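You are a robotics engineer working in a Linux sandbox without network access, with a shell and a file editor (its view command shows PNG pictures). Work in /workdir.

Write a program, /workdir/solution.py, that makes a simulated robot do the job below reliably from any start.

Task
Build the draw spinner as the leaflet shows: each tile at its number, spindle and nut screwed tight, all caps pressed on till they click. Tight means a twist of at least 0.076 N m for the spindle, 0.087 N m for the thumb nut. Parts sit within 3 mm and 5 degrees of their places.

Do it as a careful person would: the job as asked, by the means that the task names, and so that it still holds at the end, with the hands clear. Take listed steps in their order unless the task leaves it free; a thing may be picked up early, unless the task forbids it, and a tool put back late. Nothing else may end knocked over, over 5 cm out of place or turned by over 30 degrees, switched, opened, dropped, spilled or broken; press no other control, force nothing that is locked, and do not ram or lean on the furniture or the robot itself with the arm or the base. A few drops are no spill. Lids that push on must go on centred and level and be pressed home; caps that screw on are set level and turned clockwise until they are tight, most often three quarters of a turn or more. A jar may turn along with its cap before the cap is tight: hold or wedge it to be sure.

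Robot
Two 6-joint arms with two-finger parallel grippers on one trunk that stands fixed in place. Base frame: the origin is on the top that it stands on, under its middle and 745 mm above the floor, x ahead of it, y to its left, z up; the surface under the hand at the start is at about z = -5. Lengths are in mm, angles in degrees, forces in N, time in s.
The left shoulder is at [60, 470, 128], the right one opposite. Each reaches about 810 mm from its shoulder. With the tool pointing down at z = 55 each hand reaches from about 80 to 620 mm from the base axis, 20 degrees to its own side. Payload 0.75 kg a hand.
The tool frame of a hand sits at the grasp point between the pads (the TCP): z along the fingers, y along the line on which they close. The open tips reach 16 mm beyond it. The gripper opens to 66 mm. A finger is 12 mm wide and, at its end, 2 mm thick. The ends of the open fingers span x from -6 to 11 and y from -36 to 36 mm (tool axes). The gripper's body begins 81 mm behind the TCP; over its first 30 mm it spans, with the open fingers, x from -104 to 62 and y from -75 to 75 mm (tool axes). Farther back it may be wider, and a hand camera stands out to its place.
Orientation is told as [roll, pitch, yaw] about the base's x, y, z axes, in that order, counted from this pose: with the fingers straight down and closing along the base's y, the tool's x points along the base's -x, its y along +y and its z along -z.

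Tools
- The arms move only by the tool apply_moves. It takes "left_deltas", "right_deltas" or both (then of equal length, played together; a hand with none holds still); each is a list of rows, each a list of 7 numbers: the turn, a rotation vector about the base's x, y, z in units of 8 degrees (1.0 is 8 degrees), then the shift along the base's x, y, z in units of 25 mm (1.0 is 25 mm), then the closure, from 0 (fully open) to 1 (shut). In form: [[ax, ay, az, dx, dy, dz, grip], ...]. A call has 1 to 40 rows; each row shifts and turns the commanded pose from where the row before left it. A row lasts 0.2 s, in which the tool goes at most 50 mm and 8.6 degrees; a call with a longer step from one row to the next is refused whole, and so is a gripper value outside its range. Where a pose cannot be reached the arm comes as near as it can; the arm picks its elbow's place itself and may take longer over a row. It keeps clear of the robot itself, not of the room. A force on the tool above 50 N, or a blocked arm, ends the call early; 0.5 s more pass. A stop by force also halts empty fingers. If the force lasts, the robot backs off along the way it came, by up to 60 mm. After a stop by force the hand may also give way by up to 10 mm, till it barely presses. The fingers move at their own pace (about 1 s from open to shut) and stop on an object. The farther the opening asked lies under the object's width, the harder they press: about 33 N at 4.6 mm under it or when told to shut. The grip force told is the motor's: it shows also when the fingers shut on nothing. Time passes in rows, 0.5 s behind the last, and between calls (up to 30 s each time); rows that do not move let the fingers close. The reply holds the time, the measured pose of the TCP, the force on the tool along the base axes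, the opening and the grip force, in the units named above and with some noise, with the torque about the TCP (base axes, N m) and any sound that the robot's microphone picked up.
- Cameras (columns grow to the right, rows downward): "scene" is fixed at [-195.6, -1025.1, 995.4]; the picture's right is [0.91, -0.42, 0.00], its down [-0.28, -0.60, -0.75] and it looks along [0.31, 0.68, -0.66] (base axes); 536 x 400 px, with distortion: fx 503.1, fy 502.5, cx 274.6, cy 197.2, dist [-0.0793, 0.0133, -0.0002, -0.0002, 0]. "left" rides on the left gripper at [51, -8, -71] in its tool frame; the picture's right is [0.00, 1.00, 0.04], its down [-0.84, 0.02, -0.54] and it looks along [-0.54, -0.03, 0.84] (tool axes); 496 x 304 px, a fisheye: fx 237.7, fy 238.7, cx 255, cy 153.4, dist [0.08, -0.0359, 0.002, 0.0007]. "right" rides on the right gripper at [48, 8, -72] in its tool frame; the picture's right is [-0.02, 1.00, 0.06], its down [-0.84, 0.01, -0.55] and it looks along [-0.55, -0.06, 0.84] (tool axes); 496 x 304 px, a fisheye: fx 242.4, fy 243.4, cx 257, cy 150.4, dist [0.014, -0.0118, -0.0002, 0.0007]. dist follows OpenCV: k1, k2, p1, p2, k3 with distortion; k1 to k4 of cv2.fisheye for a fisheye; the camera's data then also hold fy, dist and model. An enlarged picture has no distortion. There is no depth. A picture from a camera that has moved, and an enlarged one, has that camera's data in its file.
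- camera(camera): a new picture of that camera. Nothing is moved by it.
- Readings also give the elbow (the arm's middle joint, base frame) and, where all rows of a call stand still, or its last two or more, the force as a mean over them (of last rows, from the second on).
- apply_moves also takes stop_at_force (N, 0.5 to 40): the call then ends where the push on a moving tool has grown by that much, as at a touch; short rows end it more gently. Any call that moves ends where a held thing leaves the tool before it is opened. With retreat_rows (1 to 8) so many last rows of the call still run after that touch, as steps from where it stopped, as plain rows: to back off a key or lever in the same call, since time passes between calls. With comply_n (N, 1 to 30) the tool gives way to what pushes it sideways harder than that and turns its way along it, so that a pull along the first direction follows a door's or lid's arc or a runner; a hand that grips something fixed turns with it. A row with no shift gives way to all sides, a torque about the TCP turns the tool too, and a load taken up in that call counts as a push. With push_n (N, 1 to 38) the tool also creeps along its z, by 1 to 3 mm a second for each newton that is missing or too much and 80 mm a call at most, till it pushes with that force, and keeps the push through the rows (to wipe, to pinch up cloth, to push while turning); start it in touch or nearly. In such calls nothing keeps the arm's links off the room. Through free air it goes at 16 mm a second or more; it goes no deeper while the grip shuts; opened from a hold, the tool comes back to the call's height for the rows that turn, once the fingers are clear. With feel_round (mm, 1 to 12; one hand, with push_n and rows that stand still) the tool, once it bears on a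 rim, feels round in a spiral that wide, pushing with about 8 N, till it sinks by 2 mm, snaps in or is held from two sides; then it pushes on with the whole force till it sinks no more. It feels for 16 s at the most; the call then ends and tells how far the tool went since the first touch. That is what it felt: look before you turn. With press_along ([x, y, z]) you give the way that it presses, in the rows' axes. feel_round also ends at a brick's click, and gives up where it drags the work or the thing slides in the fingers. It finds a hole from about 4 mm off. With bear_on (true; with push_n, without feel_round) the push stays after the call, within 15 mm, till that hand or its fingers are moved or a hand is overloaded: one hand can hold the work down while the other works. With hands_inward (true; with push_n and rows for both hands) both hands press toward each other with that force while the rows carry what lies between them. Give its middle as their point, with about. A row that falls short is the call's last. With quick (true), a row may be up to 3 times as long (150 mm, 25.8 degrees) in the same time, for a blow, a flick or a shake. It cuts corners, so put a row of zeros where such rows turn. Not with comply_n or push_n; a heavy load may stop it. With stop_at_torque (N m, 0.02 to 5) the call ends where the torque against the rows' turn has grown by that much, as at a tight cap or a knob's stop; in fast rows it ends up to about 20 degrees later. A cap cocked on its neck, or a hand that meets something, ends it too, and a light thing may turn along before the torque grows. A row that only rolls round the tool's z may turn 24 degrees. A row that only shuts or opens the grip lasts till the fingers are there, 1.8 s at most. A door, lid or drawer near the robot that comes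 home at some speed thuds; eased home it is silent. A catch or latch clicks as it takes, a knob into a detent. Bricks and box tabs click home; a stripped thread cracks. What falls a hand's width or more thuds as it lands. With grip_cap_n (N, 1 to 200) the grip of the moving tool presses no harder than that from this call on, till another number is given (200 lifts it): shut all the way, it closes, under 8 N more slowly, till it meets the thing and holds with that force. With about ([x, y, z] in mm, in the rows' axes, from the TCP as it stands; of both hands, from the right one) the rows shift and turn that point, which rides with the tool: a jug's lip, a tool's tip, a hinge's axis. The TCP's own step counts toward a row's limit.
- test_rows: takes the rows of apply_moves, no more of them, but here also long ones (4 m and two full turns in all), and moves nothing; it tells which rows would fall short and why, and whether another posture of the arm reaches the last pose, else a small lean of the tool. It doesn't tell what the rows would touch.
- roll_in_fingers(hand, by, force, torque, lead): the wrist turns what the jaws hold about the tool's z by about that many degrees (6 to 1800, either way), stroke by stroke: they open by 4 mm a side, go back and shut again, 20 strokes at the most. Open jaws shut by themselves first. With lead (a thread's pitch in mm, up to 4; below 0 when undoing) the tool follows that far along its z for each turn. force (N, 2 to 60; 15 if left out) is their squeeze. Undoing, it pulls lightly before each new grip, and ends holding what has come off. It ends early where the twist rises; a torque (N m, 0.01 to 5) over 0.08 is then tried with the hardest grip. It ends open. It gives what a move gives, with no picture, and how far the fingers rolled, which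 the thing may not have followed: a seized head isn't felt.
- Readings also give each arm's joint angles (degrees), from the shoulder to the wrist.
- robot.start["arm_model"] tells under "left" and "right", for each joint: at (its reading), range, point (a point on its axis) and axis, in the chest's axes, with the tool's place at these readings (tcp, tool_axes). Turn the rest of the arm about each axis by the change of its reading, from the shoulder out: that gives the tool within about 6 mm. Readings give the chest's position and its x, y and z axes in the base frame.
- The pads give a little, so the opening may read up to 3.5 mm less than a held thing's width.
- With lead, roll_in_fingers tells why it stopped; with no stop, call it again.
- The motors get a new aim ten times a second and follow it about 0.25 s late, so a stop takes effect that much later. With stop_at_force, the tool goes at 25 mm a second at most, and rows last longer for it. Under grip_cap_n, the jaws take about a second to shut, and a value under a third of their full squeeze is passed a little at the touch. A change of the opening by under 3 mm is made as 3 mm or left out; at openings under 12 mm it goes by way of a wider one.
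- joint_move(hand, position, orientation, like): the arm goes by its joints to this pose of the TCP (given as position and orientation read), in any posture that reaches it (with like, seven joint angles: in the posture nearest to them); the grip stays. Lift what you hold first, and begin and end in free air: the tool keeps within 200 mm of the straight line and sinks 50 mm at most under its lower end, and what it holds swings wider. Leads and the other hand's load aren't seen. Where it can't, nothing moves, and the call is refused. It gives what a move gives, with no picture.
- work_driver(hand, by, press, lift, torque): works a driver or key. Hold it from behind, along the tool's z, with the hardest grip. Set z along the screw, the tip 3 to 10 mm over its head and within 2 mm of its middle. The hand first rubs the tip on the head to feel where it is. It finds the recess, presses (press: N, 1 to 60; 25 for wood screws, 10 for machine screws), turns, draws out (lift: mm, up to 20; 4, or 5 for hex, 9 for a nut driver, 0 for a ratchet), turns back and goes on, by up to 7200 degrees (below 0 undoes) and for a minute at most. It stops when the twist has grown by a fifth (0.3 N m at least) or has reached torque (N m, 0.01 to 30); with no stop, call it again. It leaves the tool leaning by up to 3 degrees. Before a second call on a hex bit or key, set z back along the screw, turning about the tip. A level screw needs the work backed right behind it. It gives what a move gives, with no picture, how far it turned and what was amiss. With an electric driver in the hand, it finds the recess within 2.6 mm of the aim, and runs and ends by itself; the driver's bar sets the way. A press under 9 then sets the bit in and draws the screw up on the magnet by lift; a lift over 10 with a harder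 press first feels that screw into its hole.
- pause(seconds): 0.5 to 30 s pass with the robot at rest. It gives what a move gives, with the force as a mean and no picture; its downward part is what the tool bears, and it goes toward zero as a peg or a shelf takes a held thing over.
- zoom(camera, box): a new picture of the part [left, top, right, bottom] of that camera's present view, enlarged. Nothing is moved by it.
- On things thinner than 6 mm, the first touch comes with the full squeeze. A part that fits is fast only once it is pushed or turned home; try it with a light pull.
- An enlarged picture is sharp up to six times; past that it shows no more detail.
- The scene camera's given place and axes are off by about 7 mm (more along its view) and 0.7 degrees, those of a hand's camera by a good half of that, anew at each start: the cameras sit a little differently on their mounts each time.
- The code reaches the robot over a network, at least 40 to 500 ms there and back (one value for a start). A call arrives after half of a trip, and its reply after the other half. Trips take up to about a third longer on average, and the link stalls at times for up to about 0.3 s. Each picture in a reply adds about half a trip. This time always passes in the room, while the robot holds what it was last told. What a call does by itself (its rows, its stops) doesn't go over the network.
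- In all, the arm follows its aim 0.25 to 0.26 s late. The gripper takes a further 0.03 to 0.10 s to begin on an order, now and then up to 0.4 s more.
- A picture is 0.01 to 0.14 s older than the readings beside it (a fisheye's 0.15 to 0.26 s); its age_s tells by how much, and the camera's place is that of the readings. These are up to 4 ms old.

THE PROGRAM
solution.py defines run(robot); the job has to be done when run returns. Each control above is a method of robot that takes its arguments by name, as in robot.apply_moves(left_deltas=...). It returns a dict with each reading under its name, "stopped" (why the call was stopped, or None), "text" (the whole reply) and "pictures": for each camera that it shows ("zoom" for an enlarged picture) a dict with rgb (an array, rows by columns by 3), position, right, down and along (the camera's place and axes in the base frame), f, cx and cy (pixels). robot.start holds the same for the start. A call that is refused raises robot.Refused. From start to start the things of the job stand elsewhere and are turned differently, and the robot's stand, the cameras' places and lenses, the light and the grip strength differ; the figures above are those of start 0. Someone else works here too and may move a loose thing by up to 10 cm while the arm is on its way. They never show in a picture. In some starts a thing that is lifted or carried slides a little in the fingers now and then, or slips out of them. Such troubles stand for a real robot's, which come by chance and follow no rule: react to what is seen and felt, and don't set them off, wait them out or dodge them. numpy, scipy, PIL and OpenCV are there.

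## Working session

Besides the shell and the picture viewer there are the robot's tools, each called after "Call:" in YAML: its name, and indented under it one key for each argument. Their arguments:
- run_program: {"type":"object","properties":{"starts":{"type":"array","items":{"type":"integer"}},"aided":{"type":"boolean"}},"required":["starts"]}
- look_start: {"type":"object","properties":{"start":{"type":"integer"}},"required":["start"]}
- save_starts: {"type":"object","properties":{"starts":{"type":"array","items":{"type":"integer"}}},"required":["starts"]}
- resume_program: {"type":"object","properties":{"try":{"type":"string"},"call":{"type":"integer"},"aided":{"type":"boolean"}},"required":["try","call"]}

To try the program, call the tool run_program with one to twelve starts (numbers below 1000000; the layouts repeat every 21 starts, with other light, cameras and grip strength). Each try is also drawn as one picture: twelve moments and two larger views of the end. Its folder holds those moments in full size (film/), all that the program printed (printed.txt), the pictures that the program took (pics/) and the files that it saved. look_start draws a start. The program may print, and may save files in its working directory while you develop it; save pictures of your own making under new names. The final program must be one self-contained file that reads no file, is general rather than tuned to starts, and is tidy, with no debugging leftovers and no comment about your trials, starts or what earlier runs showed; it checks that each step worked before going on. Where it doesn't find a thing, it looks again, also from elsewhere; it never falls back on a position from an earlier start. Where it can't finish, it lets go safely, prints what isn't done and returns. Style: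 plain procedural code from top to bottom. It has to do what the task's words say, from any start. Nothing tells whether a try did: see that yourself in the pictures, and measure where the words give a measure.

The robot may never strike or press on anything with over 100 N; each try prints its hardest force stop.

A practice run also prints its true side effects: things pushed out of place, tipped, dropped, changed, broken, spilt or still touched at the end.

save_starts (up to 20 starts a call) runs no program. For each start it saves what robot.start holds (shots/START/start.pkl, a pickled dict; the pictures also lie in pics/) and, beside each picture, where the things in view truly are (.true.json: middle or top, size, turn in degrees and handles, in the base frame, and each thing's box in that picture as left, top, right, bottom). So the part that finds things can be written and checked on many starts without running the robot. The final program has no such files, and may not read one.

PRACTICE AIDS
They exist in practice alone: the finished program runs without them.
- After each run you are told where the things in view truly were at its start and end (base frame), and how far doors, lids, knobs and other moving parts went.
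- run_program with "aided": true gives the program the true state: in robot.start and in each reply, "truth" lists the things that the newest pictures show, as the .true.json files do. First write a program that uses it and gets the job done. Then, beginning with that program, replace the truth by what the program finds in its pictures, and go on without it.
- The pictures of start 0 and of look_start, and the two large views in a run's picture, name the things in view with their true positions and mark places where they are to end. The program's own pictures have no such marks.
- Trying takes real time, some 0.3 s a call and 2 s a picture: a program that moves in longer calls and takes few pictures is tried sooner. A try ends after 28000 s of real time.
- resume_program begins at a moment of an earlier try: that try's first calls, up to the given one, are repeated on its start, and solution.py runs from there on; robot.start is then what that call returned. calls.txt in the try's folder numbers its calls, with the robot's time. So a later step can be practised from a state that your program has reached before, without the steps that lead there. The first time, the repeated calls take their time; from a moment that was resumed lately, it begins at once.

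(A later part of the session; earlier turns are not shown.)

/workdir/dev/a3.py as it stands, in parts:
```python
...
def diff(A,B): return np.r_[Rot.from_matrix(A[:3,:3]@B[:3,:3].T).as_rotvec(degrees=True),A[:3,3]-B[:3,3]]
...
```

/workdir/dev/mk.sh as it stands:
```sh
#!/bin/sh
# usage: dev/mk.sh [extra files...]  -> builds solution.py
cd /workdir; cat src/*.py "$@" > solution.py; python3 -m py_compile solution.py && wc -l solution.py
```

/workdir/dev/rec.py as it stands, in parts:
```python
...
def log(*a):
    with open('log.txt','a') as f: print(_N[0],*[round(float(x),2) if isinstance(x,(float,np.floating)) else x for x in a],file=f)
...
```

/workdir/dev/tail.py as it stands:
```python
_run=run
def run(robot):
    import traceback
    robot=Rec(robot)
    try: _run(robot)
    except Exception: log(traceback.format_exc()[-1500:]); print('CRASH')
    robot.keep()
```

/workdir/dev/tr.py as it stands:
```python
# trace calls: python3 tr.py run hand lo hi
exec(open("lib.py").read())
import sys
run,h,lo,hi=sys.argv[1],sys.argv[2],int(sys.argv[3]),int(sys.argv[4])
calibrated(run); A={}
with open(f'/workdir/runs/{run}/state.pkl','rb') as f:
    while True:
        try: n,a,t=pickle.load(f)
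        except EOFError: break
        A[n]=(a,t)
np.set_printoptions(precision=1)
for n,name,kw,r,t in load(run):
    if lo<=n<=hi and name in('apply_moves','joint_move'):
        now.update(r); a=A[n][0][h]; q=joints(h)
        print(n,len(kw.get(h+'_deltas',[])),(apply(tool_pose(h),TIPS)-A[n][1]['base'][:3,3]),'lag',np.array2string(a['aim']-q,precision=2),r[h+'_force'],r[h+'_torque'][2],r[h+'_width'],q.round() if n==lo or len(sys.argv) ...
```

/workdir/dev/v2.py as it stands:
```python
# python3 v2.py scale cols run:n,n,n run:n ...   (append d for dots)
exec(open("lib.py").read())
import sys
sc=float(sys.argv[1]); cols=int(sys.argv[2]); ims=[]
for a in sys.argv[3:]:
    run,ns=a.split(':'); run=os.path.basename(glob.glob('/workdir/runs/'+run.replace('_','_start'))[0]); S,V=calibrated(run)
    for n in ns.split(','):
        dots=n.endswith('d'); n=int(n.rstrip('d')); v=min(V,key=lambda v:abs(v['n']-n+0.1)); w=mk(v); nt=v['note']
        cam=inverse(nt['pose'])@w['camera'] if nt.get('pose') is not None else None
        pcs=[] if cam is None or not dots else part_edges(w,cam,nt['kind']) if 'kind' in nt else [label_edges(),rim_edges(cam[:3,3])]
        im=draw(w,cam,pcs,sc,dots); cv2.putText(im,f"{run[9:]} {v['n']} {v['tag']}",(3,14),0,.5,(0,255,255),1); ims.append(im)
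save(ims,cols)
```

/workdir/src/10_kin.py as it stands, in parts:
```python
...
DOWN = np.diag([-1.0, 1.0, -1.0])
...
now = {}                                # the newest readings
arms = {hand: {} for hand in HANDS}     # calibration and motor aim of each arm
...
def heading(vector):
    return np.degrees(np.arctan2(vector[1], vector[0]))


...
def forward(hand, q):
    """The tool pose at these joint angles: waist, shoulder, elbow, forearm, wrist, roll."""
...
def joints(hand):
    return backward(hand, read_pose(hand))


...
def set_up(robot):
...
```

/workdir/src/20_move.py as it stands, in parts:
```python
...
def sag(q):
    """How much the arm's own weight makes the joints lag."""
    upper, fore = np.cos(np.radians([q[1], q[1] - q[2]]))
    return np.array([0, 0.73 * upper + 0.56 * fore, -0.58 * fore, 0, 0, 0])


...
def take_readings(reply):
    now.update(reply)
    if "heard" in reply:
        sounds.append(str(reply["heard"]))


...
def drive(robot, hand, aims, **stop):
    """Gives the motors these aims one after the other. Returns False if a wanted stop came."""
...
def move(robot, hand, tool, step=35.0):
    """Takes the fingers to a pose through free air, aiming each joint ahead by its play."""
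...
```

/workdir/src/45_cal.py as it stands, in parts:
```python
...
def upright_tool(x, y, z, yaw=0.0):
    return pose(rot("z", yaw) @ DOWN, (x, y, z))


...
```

View /workdir/dev/out/a.png

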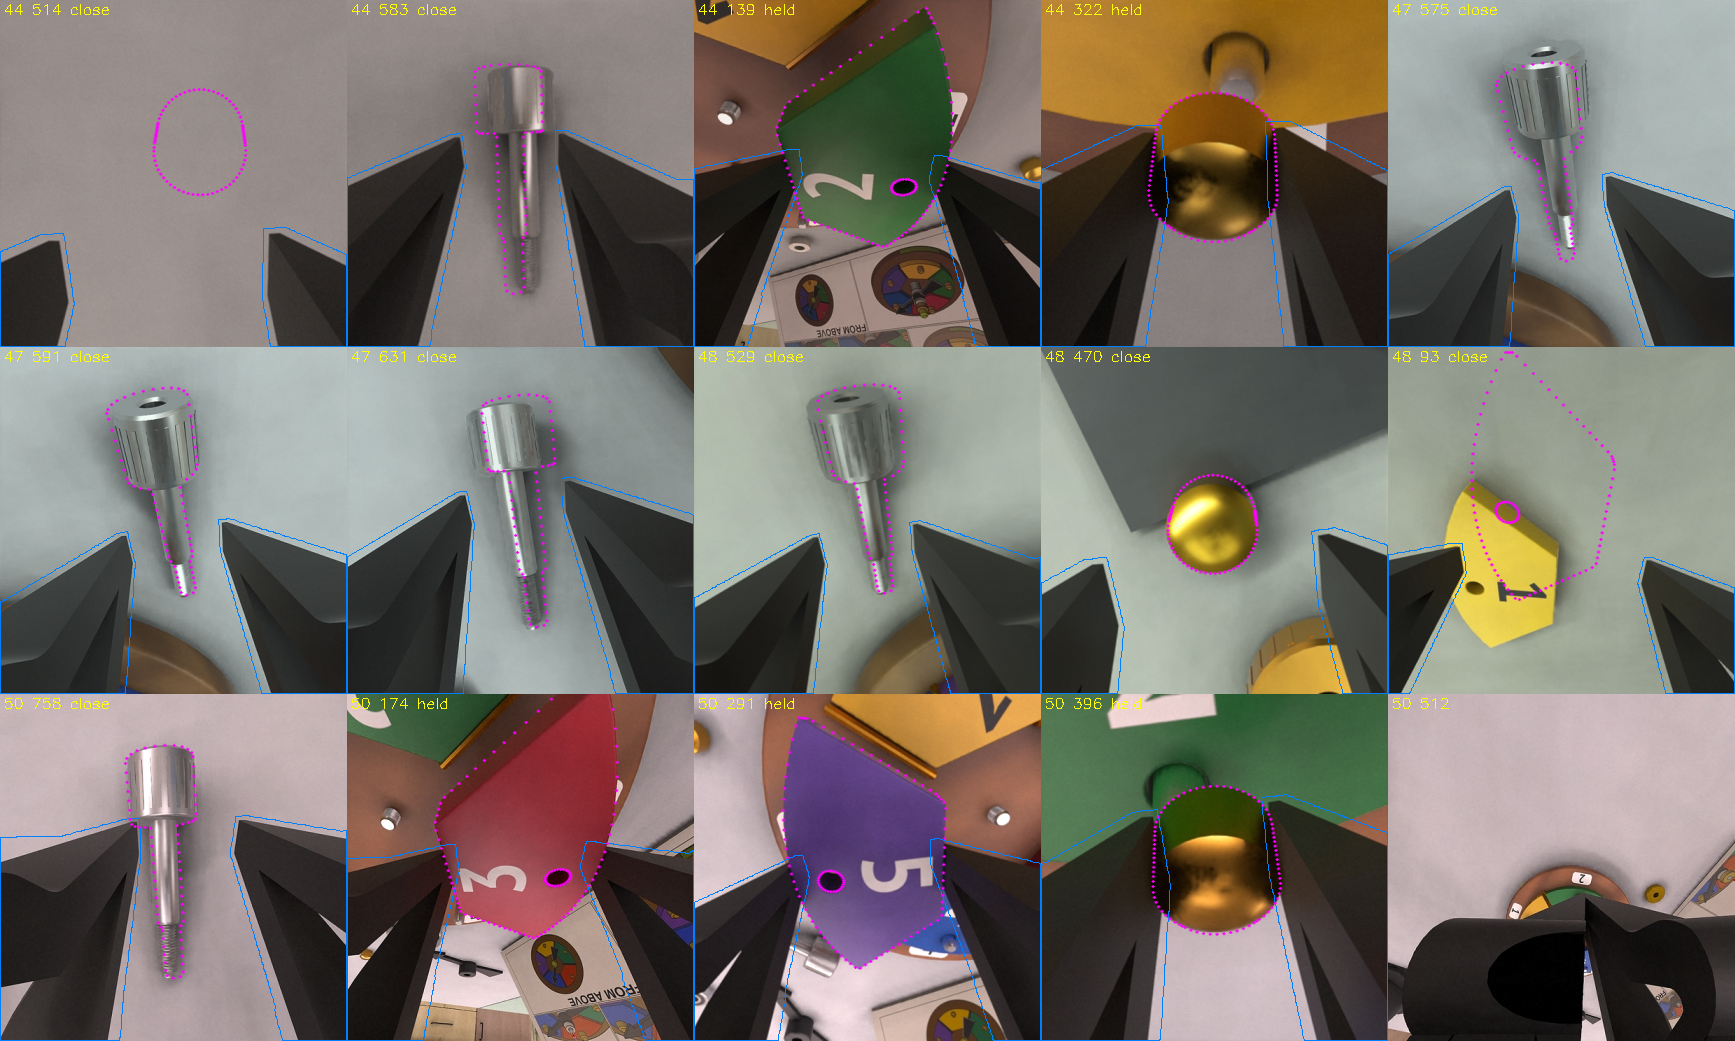

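```bash
cd /workdir/dev; grep -E "touch|PRESSED|NO CLICK| ON|after" ../runs/026_start50/log.txt | sed -n 11,42p | cut -c1-140; python3 tr.py 026_start50 right 425 438;  grep -A6 "held thing left" ../runs/026_start47/log.txt | cut -c1-200 | grep -v "! apply"; python3 v2.py 0.6 6 026_50:419d,423,443,531,587 026_47:197,205,206,764,772,773 026_44:384d
```

```text
353  ON [ 0.3  0.6 -0.3] [0.2, -0.4, 7.8]
356  after [0.4 0.4 0.3] 0.78 1.0
369  touch right lean 0.03 [ 0.8 -0.3  0.6] [ 57.9  52.4  72.9   2.7  66.9 -87. ]
375  PRESSED 39 [ 0.2 -1.3 -1.1] [2.5, 0.1, 35.0] [-0.2  0.5  1.3  0.5 -1.5  0.1]
416  ON [-0.   1.1 -1.1] [5.1, 4.7, 11.7]
419  after [ 0.3  1.1 -0.6] 0.71 1.0
432  touch right lean 5.99 [-0.3 -1.   0.5] [ 57.6  37.1  46.4   2.6  72.2 -87.2]
438  NO CLICK 39 [-1.1 -2.6 -1. ] [5.6, 5.1, 39.3] [-0.2  0.8  1.9  0.6 -1.6  0.3]
452  touch right lean 6.01 [ 0.6 -0.1  0.6] [ 57.5  36.2  44.6   2.6  73.4 -87.3]
458  NO CLICK 39 [-0.1 -1.2 -0.5] [2.1, 1.6, 34.9] [-0.2  0.9  2.   0.7 -1.8  0.1]
472  touch right lean 6.0 [-0.1 -0.3  0.4] [ 57.7  36.6  45.4   2.6  72.9 -87.2]
478  NO CLICK 39 [-1.  -1.8 -0.9] [2.1, 2.8, 35.5] [-0.2  1.   2.2  0.5 -1.9  0. ]
492  touch right lean 5.97 [ 0.1 -1.2  1. ] [ 57.5  37.3  46.7   2.6  72.3 -87.3]
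498  NO CLICK 39 [-0.9 -3.1 -0.7] [7.5, 8.7, 39.3] [-0.2  0.8  1.9  0.5 -1.5  0.2]
506  after [0.2 1.  0.2] 0.64 1.0
523  after [-2.1 -2.1  0. ] 0.0 0.0
525  after [ 0.9  2.4 -0.7] 0.65 1.0
537  touch right lean 6.04 [-0.1 -0.6  0.2] [ 57.5  36.8  45.7   2.8  72.7 -87.3]
543  PRESSED 39 [-0.4 -0.7 -1.3] [10.3, 17.4, 42.3] [-0.2  0.   0.4  0.5 -0.4  0. ]
582  ON [ 1.7  1.  -1.2] [1.0, 1.2, 4.3]
585  after [1.  0.4 0.2] 0.75 1.0
598  touch right lean 12.0 [ 0.6 -0.6  0.8] [ 48.8  33.2  39.7   2.8  69.2 -87.4]
604  NO CLICK 39 [-0.1 -0.9 -0.7] [4.1, 2.2, 33.8] [-0.1  0.1  0.4  0.4 -0.3  0. ]
617  touch right lean 11.92 [1.  0.8 1.4] [ 48.8  32.9  39.1   2.9  69.5 -87.5]
622  PRESSED 35 [ 0.2  0.  -0.6] [2.2, 2.8, 30.7] [-0.1  0.1  0.5  0.4 -0.3 -0.1]
656  ON [-0.2  0.4 -0.6] [-4.2, -6.6, 2.7]
659  after [-0.1  0.5  0. ] 0.59 1.0
672  touch right lean 0.09 [-0.2  1.   0.6] [ 42.2  39.4  50.1   2.6  76.6 -87.4]
675  PRESSED 25 [-0.2  0.7 -1.3] [8.2, 7.5, 26.2] [-0.1  0.2  0.7  0.2 -0.8 -0.1]
707  ON [ 0.2  0.3 -0.5] [0.5, -1.2, 6.8]
710  after [ 0.1 -0.1 -0.2] 0.69 1.0
721  touch right lean 0.06 [0.5 0.9 0.2] [ 46.7  56.3  79.3   2.7  64.5 -87.2]
425 7 [-26.6  75.5  33.5] lag [ 0.31 -1.64 -1.59 -0.29  1.14  0.43] [1.6, 0.9, 3.2] 0.08 0.0 [ 57.  37.  45.   3.  74. -88.] [-0.1 -0.5 -1.   0.1  0.7  0.1]
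426 7 [-26.4  76.   32.2] lag [ 0.31 -1.24 -1.   -0.16  0.77  0.46] [1.7, 2.0, 2.6] 0.08 0.0  
427 7 [-27.9  75.6  31.5] lag [ 0.21 -1.44 -1.57 -0.05  1.19  0.03] [1.7, 2.6, 3.4] 0.06 0.0  
428 7 [-27.8  74.8  29.6] lag [ 0.24 -1.44 -2.04 -0.03  1.55  0.08] [3.5, 4.5, 2.8] 0.09 0.0  
429 4 [-27.5  75.1  29.3] lag [ 0.24 -2.12 -1.83 -0.01  1.17  0.09] [5.5, 7.3, 10.9] 0.1 0.0  
430 2 [-27.5  75.2  29.3] lag [ 0.23 -2.18 -1.56 -0.01  0.83  0.08] [2.6, 5.6, 11.8] 0.04 0.0  
431 2 [-27.4  75.3  29.2] lag [ 0.24 -2.34 -1.48 -0.01  0.69  0.09] [3.1, 3.6, 13.3] 0.02 0.0  
432 4 [-27.7  74.8  29.4] lag [ 0.24 -2.07 -2.38 -0.01  1.77  0.09] [-2.1, -5.7, 4.4] 0.02 0.0  
433 7 [-28.5  73.6  28.5] lag [ 0.1  -3.03 -0.32  0.14  2.15  0.05] [8.3, 12.8, 15.7] 0.03 0.0  
434 4 [-28.6  73.4  28.2] lag [ 0.14 -3.91  0.27  0.18  2.33  0.14] [3.1, 2.2, 20.2] 0.07 0.0  
435 4 [-28.7  73.4  28.1] lag [ 0.17 -4.71  0.74  0.22  2.58  0.12] [1.2, -0.3, 24.1] 0.08 0.0  
436 4 [-28.6  73.3  28. ] lag [ 0.19 -5.37  1.12  0.33  2.79  0.16] [4.3, 3.6, 28.6] 0.14 0.0  
437 4 [-28.6  73.4  27.9] lag [ 0.21 -6.01  1.54  0.34  2.99  0.13] [9.4, 11.3, 36.5] 0.17 0.0  
438 4 [-28.6  73.4  27.8] lag [ 0.2  -6.54  1.84  0.47  3.18 -0.07] [5.6, 5.1, 39.3] 0.17 0.0  
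200 TROUBLE the left arm was stopped: stopped in row 2 (left hand): the held thing left the tool; the commanded pose is now the measured one [([-411.4, -68.9, -18.5], -36.0, 0)]
208 search left [134.4 353.7 207.6]
208  found tile 4 [165.1 300.1  -1.9] 0.89
208 PLAN tile 4 left 10000.0 93.58 lean 10 tile [157.  288.6  -8.9] [158.  -42.1  -8.5]
211  close [ 0.  -0.  -0.   0.5  0.3 -0.6] 0.83 1.0
215  at [-0.2 -0.   0.9]
217  shut 55.2 32.5 [-0.1 -0.2 -0.   0.2 -0.1  0.1] 0.85 0.86
--
767 TROUBLE the right arm was stopped: stopped in row 5 (right hand): the held thing left the tool; the commanded pose is now the measured one [([49.2, 279.2, -20.5], 170.0, 0)]
776 search right [ 131.5 -259.   207.6]
776  found bearing None [ 156.6 -190.7   -3.7] 0.73
776 PLAN bearing None right 16.63 16.63 lean -10 None [ 156.6 -190.7   -8.7] [349.   11.7  40.5]
780  close [ 0.   0.   0.  -1.   0.7  0.1] 0.88 1.0
785  at [0.3 0.5 0.1]
787  shut 28.6 33.3 [-0.1 -0.1 -0.   0.3  0.1  0.1] 0.89 0.81
```

View /workdir/dev/out/a.png

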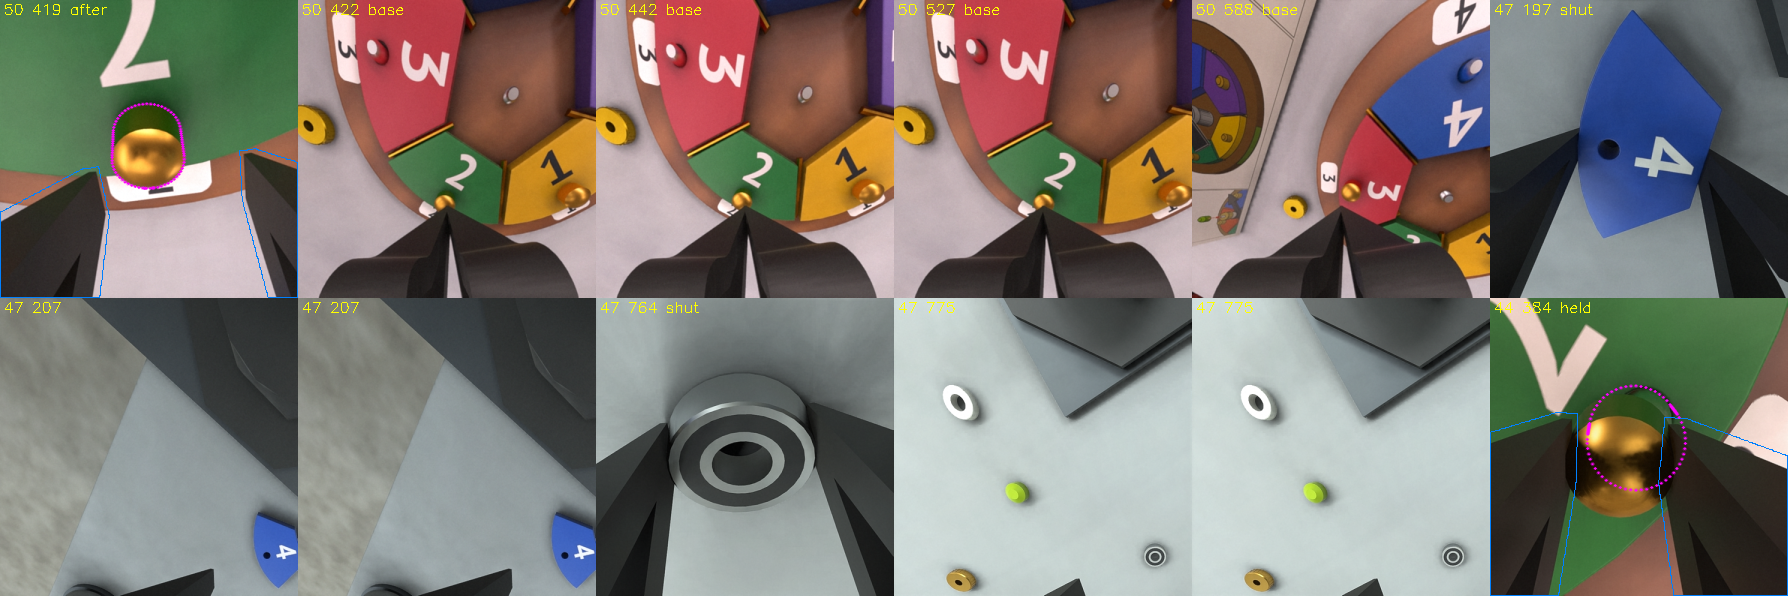

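```bash
cd /workdir; cat > dev/ex9.py <<'E'
def jm(robot,hand,aim):
    tool = forward(hand, aim + sag(aim)); m = tool[:3, :3] @ DOWN
    angles = [heading((m[2, 2], m[2, 1])), -np.degrees(np.arcsin(m[2, 0])), heading(m[:, 0])]
    take_readings(robot.joint_move(hand=hand, position=tool[:3, 3].tolist(), orientation=angles, like=now[hand + "_joint angles"])); arms[hand]['aim']=aim
def run(robot):
    set_up(robot); h='right'; np.set_printoptions(precision=2)
    move(robot,h,upright_tool(330,-400,240)); move(robot,'left',upright_tool(330,400,260)); move(robot,h,upright_tool(300,10,160))
    q0=joints(h); d=np.array([-.5,.5,1,.3,-.5,1])
    for mode in ('rows1','rows4','jm','rows1','jm'):
        jm(robot,h,q0); L=[]; t=now['time']
        for k in range(1,19):
            if mode=='jm': jm(robot,h,q0+k*d)
            else: drive(robot,h,np.linspace(arms[h]['aim'],q0+k*d,int(mode[-1])+1)[1:])
            L.append(arms[h]['aim']-joints(h))
        L=np.array(L)[3:]; log(mode,L.mean(0),L.std(0),np.diff(L,axis=0).std(0),(now['time']-t)/18); log(L[:,2]); log(L[:,0])
    L=[]
    for k in range(10): drive(robot,h,[arms[h]['aim']]*3); L.append(arms[h]['aim']-joints(h))
    log('still',np.std(L,0))
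E
dev/mk.sh dev/rec.py dev/ex9.py dev/tail.py
```

```text
1725 solution.py
```

Call:
run_program:
  starts: [50]
  aided: true

```text
start 50: the program ran to its end; ended at 127 s after 108 calls; force stops 0; side effects: none; picture: runs/027_start50/film.png
truly, at the start (base frame, mm): yellow team tile middle [287.0, 284.0, 3.0], turned 102.0 degrees; green team tile middle [442.0, 192.0, 3.0], turned 102.0 degrees; red team tile middle [102.0, 129.0, 3.0], turned 59.0 degrees; blue team tile middle [352.0, 161.0, 3.0], turned -59.0 degrees; purple team tile middle [471.0, 380.0, 3.0], turned 147.0 degrees; ball bearing middle [479.0, -362.0, 1.0], turned 80.0 degrees; spinner arrow middle [566.0, -295.0, 6.0], turned 172.0 degrees; white spacer middle [131.0, -359.0, 1.0], turned 131.0 degrees; brass stud cap middle [299.0, -197.0, 2.0], turned -52.0 degrees; brass stud cap middle [187.0, -187.0, 2.0], turned 167.0 degrees; brass stud cap middle [294.0, -339.0, 2.0], turned 132.0 degrees; brass stud cap middle [423.0, -349.0, 2.0], turned 12.0 degrees; brass stud cap middle [351.0, -412.0, 2.0], turned 147.0 degrees; spindle middle [446.0, -229.0, 5.0], turned -91.0 degrees; thumb nut middle [482.0, 74.0, 2.0], turned -103.0 degrees; green end cap middle [349.0, -327.0, 4.0], turned 128.0 degrees
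truly, at the end (base frame, mm): yellow team tile middle [287.0, 284.0, 3.0], turned 102.0 degrees; green team tile middle [442.0, 192.0, 3.0], turned 102.0 degrees; red team tile middle [102.0, 129.0, 3.0], turned 59.0 degrees; blue team tile middle [352.0, 161.0, 3.0], turned -59.0 degrees; purple team tile middle [471.0, 380.0, 3.0], turned 147.0 degrees; ball bearing middle [479.0, -362.0, 1.0], turned 80.0 degrees; spinner arrow middle [566.0, -295.0, 6.0], turned 172.0 degrees; white spacer middle [131.0, -359.0, 1.0], turned 131.0 degrees; brass stud cap middle [299.0, -197.0, 2.0], turned -52.0 degrees; brass stud cap middle [187.0, -187.0, 2.0], turned 167.0 degrees; brass stud cap middle [294.0, -339.0, 2.0], turned 132.0 degrees; brass stud cap middle [423.0, -349.0, 2.0], turned 12.0 degrees; brass stud cap middle [351.0, -412.0, 2.0], turned 147.0 degrees; spindle middle [446.0, -229.0, 5.0], turned -91.0 degrees; thumb nut middle [482.0, 74.0, 2.0], turned -103.0 degrees; green end cap middle [349.0, -327.0, 4.0], turned 128.0 degrees
```

```bash
cd /workdir; cat runs/027_start50/log.txt
```

```text
22 rows1 [-0.3   0.95  0.33  0.03  0.06  0.32] [0.1  0.2  0.35 0.14 0.24 0.11] [0.15 0.24 0.43 0.23 0.33 0.12] 1.06
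22 [ 1.2   0.3   0.43  0.38 -0.01  0.31  0.46  0.05  0.8   0.51  0.34 -0.18  0.38  0.22 -0.25]
22 [-0.23 -0.35 -0.16 -0.14 -0.31 -0.32 -0.51 -0.36 -0.26 -0.47 -0.24 -0.38 -0.17 -0.32 -0.3 ]
41 rows4 [-0.35  0.98  0.42  0.1  -0.12  0.3 ] [0.08 0.18 0.32 0.1  0.26 0.15] [0.11 0.27 0.49 0.12 0.42 0.22] 1.66
41 [ 0.81  0.08  0.92  0.81 -0.23  0.17  0.06  0.45  0.4   0.42  0.56  0.52  0.5   0.07  0.72]
41 [-0.36 -0.31 -0.41 -0.41 -0.33 -0.27 -0.37 -0.47 -0.25 -0.45 -0.43 -0.45 -0.26 -0.22 -0.31]
60 jm [-0.33  1.02  0.47  0.1  -0.03  0.35] [0.12 0.17 0.3  0.17 0.26 0.13] [0.19 0.27 0.47 0.23 0.4  0.21] 0.87
60 [ 1.09  0.28  0.51 -0.05  0.6   0.16  0.56  0.16  0.28  0.73  0.16  0.74  0.48  0.82  0.52]
60 [-0.39 -0.4  -0.21 -0.29 -0.15 -0.3  -0.24 -0.2  -0.5  -0.24 -0.47 -0.25 -0.53 -0.32 -0.44]
79 rows1 [-0.26  1.02  0.52  0.07 -0.09  0.31] [0.1  0.2  0.35 0.11 0.28 0.13] [0.15 0.29 0.51 0.17 0.46 0.15] 1.06
79 [ 0.62  0.64 -0.04  0.11  0.41  0.74 -0.2   0.71  0.22  1.02  0.78  0.75  0.94  0.42  0.66]
79 [-0.31 -0.3  -0.44 -0.23 -0.29 -0.35 -0.13 -0.29 -0.37 -0.17 -0.31 -0.06 -0.27 -0.19 -0.16]
98 jm [-0.33  1.02  0.48  0.09 -0.01  0.35] [0.09 0.17 0.3  0.13 0.25 0.12] [0.13 0.31 0.53 0.18 0.46 0.16] 0.86
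98 [ 0.67  0.2   0.74  0.1   0.75  0.39 -0.03  0.42  0.46  0.88  0.27  0.93  0.34  0.9   0.18]
98 [-0.31 -0.33 -0.3  -0.32 -0.16 -0.31 -0.55 -0.29 -0.2  -0.32 -0.3  -0.35 -0.31 -0.48 -0.4 ]
108 still [0. 0. 0. 0. 0. 0.]
```

```bash
cd /workdir/dev; cat > st.py <<'E'
# statistics of logs: python3 st.py 026
import sys,glob,re,numpy as np,collections
np.set_printoptions(precision=2,suppress=True,linewidth=200)
D=collections.defaultdict(list); odd=[]
for f in sorted(sum([glob.glob(f'/workdir/runs/{a}*/log.txt') for a in sys.argv[2:]],[])):
    kind=None
    for l in open(f):
        w=l.split()
        if len(w)<2: continue
        if w[1]=='PLAN': kind=' '.join(x for x in w[2:4] if x!='None' and not x.isdigit())
        if w[1] in sys.argv[1].split(','):
            v=[float(x) for x in re.findall(r'-?\d+\.?\d*',l)]; D[w[1],kind].append(v[1:])
            if w[1]=='held' and (max(map(abs,v[2:5]))>2.5 or max(map(abs,v[5:8]))>1.2): odd.append((f.split('/')[-2],kind,l.strip()))
for k in sorted(D):
    a=np.array(D[k]); n={'held':3,'close':2,'shut':2,'after':2}.get(k[0],0)
    print(k,len(a),'rms',np.sqrt((a[:,:a.shape[1]-n]**2).mean(0)).round(1),*(['match',np.percentile(a[:,-n:].max(1) if n==3 else a[:,-n],[0,10,50])] if n else []))
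for o in odd: print(*o)
E
python3 st.py held,close,shut,after,over,ON,at,down 026
```

```text
('ON', 'arrow') 6 rms [0.8 1.2 0.9 3.4 4.4 6.6]
('ON', 'bearing') 6 rms [0.5 0.7 0.4 1.9 3.6 5.4]
('ON', 'end cap') 5 rms [0.6 0.8 0.7 4.3 8.9 7. ]
('ON', 'spacer') 6 rms [0.4 0.6 0.3 2.2 5.3 6. ]
('ON', 'spindle') 6 rms [0.6 0.8 0.6 3.3 5.2 3.5]
('ON', 'stud cap') 30 rms [0.8 0.9 2.4 2.3 3.1 7.1]
('ON', 'thumb nut') 6 rms [0.3 0.6 1.1 3.7 7.5 4.4]
('ON', 'tile') 30 rms [0.7 0.5 0.9 3.5 5.7 6.8]
('after', 'arrow') 6 rms [0.6 0.6 0.9] match [0.59 0.65 0.72]
('after', 'bearing') 7 rms [0.3 0.6 0.6] match [0.39 0.41 0.48]
('after', 'end cap') 5 rms [0.2 0.3 0.3] match [0.74 0.76 0.84]
('after', 'spacer') 6 rms [0.5 0.4 0.4] match [0.72 0.76 0.83]
('after', 'spindle') 6 rms [0.6 0.5 0.6] match [0.46 0.46 0.53]
('after', 'stud cap') 33 rms [0.5 0.8 0.5] match [0.   0.53 0.69]
('after', 'thumb nut') 5 rms [0.2 1.  1. ] match [0.51 0.52 0.54]
('after', 'tile') 30 rms [0.7 0.6 1.2] match [0.48 0.62 0.75]
('at', 'arrow') 7 rms [0.7 0.4 0.7]
('at', 'bearing') 7 rms [0.7 0.5 0.5]
('at', 'end cap') 5 rms [0.5 0.5 0.4]
('at', 'lying spindle') 8 rms [1.2 0.5 0.6]
('at', 'spacer') 6 rms [0.7 0.5 0.6]
('at', 'spindle') 6 rms [0.8 0.5 0.9]
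('at', 'stud cap') 33 rms [0.7 0.6 0.6]
('at', 'thumb nut') 9 rms [0.6 0.8 0.5]
('at', 'tile') 37 rms [0.7 1.2 1.3]
('close', 'arrow') 7 rms [0.1 0.1 0.1 0.8 0.5 0.8] match [0.78 0.83 0.9 ]
('close', 'bearing') 7 rms [0.1 0.1 0.  0.8 0.8 1.3] match [0.7  0.73 0.81]
('close', 'end cap') 5 rms [0.  0.1 0.  0.6 0.8 0.7] match [0.75 0.77 0.8 ]
('close', 'lying spindle') 14 rms [0.  0.  1.8 2.  2.6 0.9] match [0.16 0.23 0.42]
('close', 'spacer') 6 rms [0.  0.1 0.  0.4 0.7 0.8] match [0.61 0.66 0.8 ]
('close', 'spindle') 6 rms [0.1 0.1 0.  1.6 1.5 0.8] match [0.44 0.46 0.54]
('close', 'stud cap') 36 rms [0.  0.  0.  1.3 1.1 0.8] match [0.   0.57 0.74]
('close', 'thumb nut') 9 rms [0.  0.  0.  0.9 0.9 0.8] match [0.42 0.49 0.77]
('close', 'tile') 38 rms [0.1 0.1 0.4 1.7 1.1 1. ] match [0.06 0.75 0.83]
('down', 'arrow') 1 rms [  0.4   0.7  46.  319.6 148.5   7.6   6.6]
('down', 'lying spindle') 8 rms [  0.6   0.7  89.1 272.5 138.7   7.5   6.7]
('down', 'stud cap') 3 rms [  0.3   0.2  21.  151.8   1.2   7.4   8.5]
('down', 'thumb nut') 3 rms [  0.4   0.2  27.5 161.3   2.3   8.4   7.5]
('down', 'tile') 6 rms [  0.2   0.3 102.3 164.4  25.3   7.4   6.8]
('held', 'arrow') 23 rms [27.6  0.1  0.4  0.1  0.1  0.1  1. ] match [0.59 0.63 0.8 ]
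('held', 'bearing') 12 rms [28.1  0.   0.   0.   0.1  0.   0. ] match [0.46 0.58 0.75]
('held', 'end cap') 10 rms [18.8  0.   0.3  0.   0.   0.   0.7] match [0.83 0.85 0.93]
('held', 'lying spindle') 8 rms [9.9 0.  0.4 0.1 0.1 0.2 0.2] match [0.56 0.6  0.66]
('held', 'spacer') 12 rms [22.3  0.2  0.3  0.   0.1  0.   0.3] match [0.49 0.55 0.69]
('held', 'spindle') 12 rms [25.   0.2  2.2  0.   0.8  0.1  1.1] match [0.6  0.62 0.71]
('held', 'stud cap') 71 rms [14.8  0.1  2.3  0.   0.9  0.1  2.2] match [0.13 0.61 0.84]
('held', 'thumb nut') 17 rms [28.2  0.2  3.2  0.   0.8  0.1  0.3] match [0.47 0.58 0.71]
('held', 'tile') 73 rms [55.   0.2  0.4  0.3  1.   0.1  0.8] match [0.61 0.68 0.8 ]
('over', 'arrow') 11 rms [ 0.7  0.9 55.9]
('over', 'bearing') 6 rms [ 0.1  0.6 65.8]
('over', 'end cap') 5 rms [ 0.7  0.4 10.2]
('over', 'spacer') 6 rms [ 0.5  0.4 36. ]
('over', 'spindle') 6 rms [0.3 0.7 4.8]
('over', 'stud cap') 31 rms [0.5 0.6 8.7]
('over', 'thumb nut') 7 rms [ 0.8  0.5 17.4]
('over', 'tile') 31 rms [ 0.4  0.6 24.2]
('shut', 'arrow') 7 rms [27.7 32.9  0.3  0.3  0.2  0.5  0.5  0.3] match [0.73 0.74 0.78]
('shut', 'bearing') 7 rms [28.2 32.9  0.2  0.2  0.   0.4  0.7  0.2] match [0.72 0.77 0.82]
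('shut', 'end cap') 5 rms [18.8 32.7  0.3  0.7  0.   0.5  0.7  0.4] match [0.73 0.74 0.81]
('shut', 'lying spindle') 8 rms [ 9.9 32.8  0.   0.4  0.3  0.5  2.6  0.6] match [0.39 0.41 0.55]
('shut', 'spacer') 6 rms [22.3 32.8  0.3  0.2  0.   1.6  0.8  0.5] match [0.55 0.56 0.69]
('shut', 'spindle') 6 rms [25.  32.8  0.5  0.6  0.   0.8  0.9  0.1] match [0.56 0.57 0.61]
('shut', 'stud cap') 33 rms [14.8 32.8  0.3  0.3  0.   0.9  0.9  0.4] match [0.11 0.32 0.77]
('shut', 'thumb nut') 9 rms [28.5 32.8  0.2  0.2  0.   0.6  0.4  0.6] match [0.55 0.63 0.79]
('shut', 'tile') 37 rms [55.  32.7  0.2  0.3  0.2  1.2  0.3  0.3] match [0.7  0.74 0.85]
026_start42 tile 182  held 55.0 [ 0.6 -2.7 -1.4  2.6 -0.2  2.7] 0.04 0.83 0.88
026_start42 tile 228  held 55.0 [ 0.  -0.4  1.2  5.7  0.1  1.9] 0.05 0.27 0.87
026_start42 tile 261  held 54.4 [ 0.5 -0.   0.5  4.7 -0.1  1.7] 0.16 0.36 0.75
026_start42 tile 359  held 55.0 [ 0.4 -1.3 -0.2 -1.9 -0.   4.8] 0.1 0.4 0.72
026_start42 stud cap 570  held 14.7 [  0.6 -13.6  -0.1  -1.5  -0.2  -0.7] 0.06 0.35 0.95
026_start42 thumb nut 1009  held 27.8 [ -0.2 -13.2   0.   -3.1  -0.2  -0.6] 0.06 0.33 0.47
026_start44 stud cap 340  held 14.8 [-0.1  5.3 -0.   0.   0.1  0.1] 0.6 0.65 0.73
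026_start44 stud cap 384  held 14.8 [ 0.2 -2.8 -0.  -3.6 -0.1 10.7] 0.11 0.22 0.3
026_start44 stud cap 388  held 14.8 [ 0.  -7.5 -0.  -3.6 -0.3 11.8] 0.06 0.11 0.23
026_start44 stud cap 398  held 14.6 [ 0.3  2.6  0.  -5.1  0.1  9.5] 0.05 0.05 0.37
026_start44 stud cap 482  held 14.9 [ 0.   1.8  0.  -1.3 -0.6  1.9] 0.3 0.64 0.69
026_start44 spindle 686  held 25.0 [ 0.2 -1.9 -0.  -1.1 -0.2  3.5] 0.48 0.71 0.68
026_start44 spindle 698  held 24.8 [ 0.4 -2.7  0.  -1.1 -0.1  0.8] 0.56 0.7 0.74
026_start44 arrow 807  held 27.7 [-0.1  1.3  0.1  0.6 -0.   4.2] 0.23 0.63 0.62
026_start44 end cap 971  held 18.5 [ 0.1 -0.8 -0.   0.1 -0.1  2.3] 0.0 0.85 0.51
026_start47 tile 151  held 55.0 [-0.3  0.3 -0.1 -1.3  0.   1.8] 0.22 0.74 0.75
026_start47 stud cap 550  held 14.9 [ 0.1  4.   0.  -0.4 -0.1  1. ] 0.53 0.54 0.73
026_start47 spindle 699  held 25.0 [-0.  -3.1  0.  -0.8 -0.1  0.4] 0.55 0.68 0.74
026_start47 arrow 831  held 27.6 [ 0.2 -0.8 -0.2 -0.1 -0.2  2.6] 0.23 0.85 0.89
026_start48 tile 221  held 55.2 [-0.2  0.9 -0.7  1.  -0.4 -1.6] 0.59 0.7 0.62
026_start48 stud cap 382  held 14.8 [-0.1  1.1  0.  -0.8 -0.1  1.8] 0.42 0.62 0.56
026_start50 spindle 822  held 25.1 [ 0.2 -2.7  0.  -0.5  0.1 -0.2] 0.39 0.64 0.57
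```

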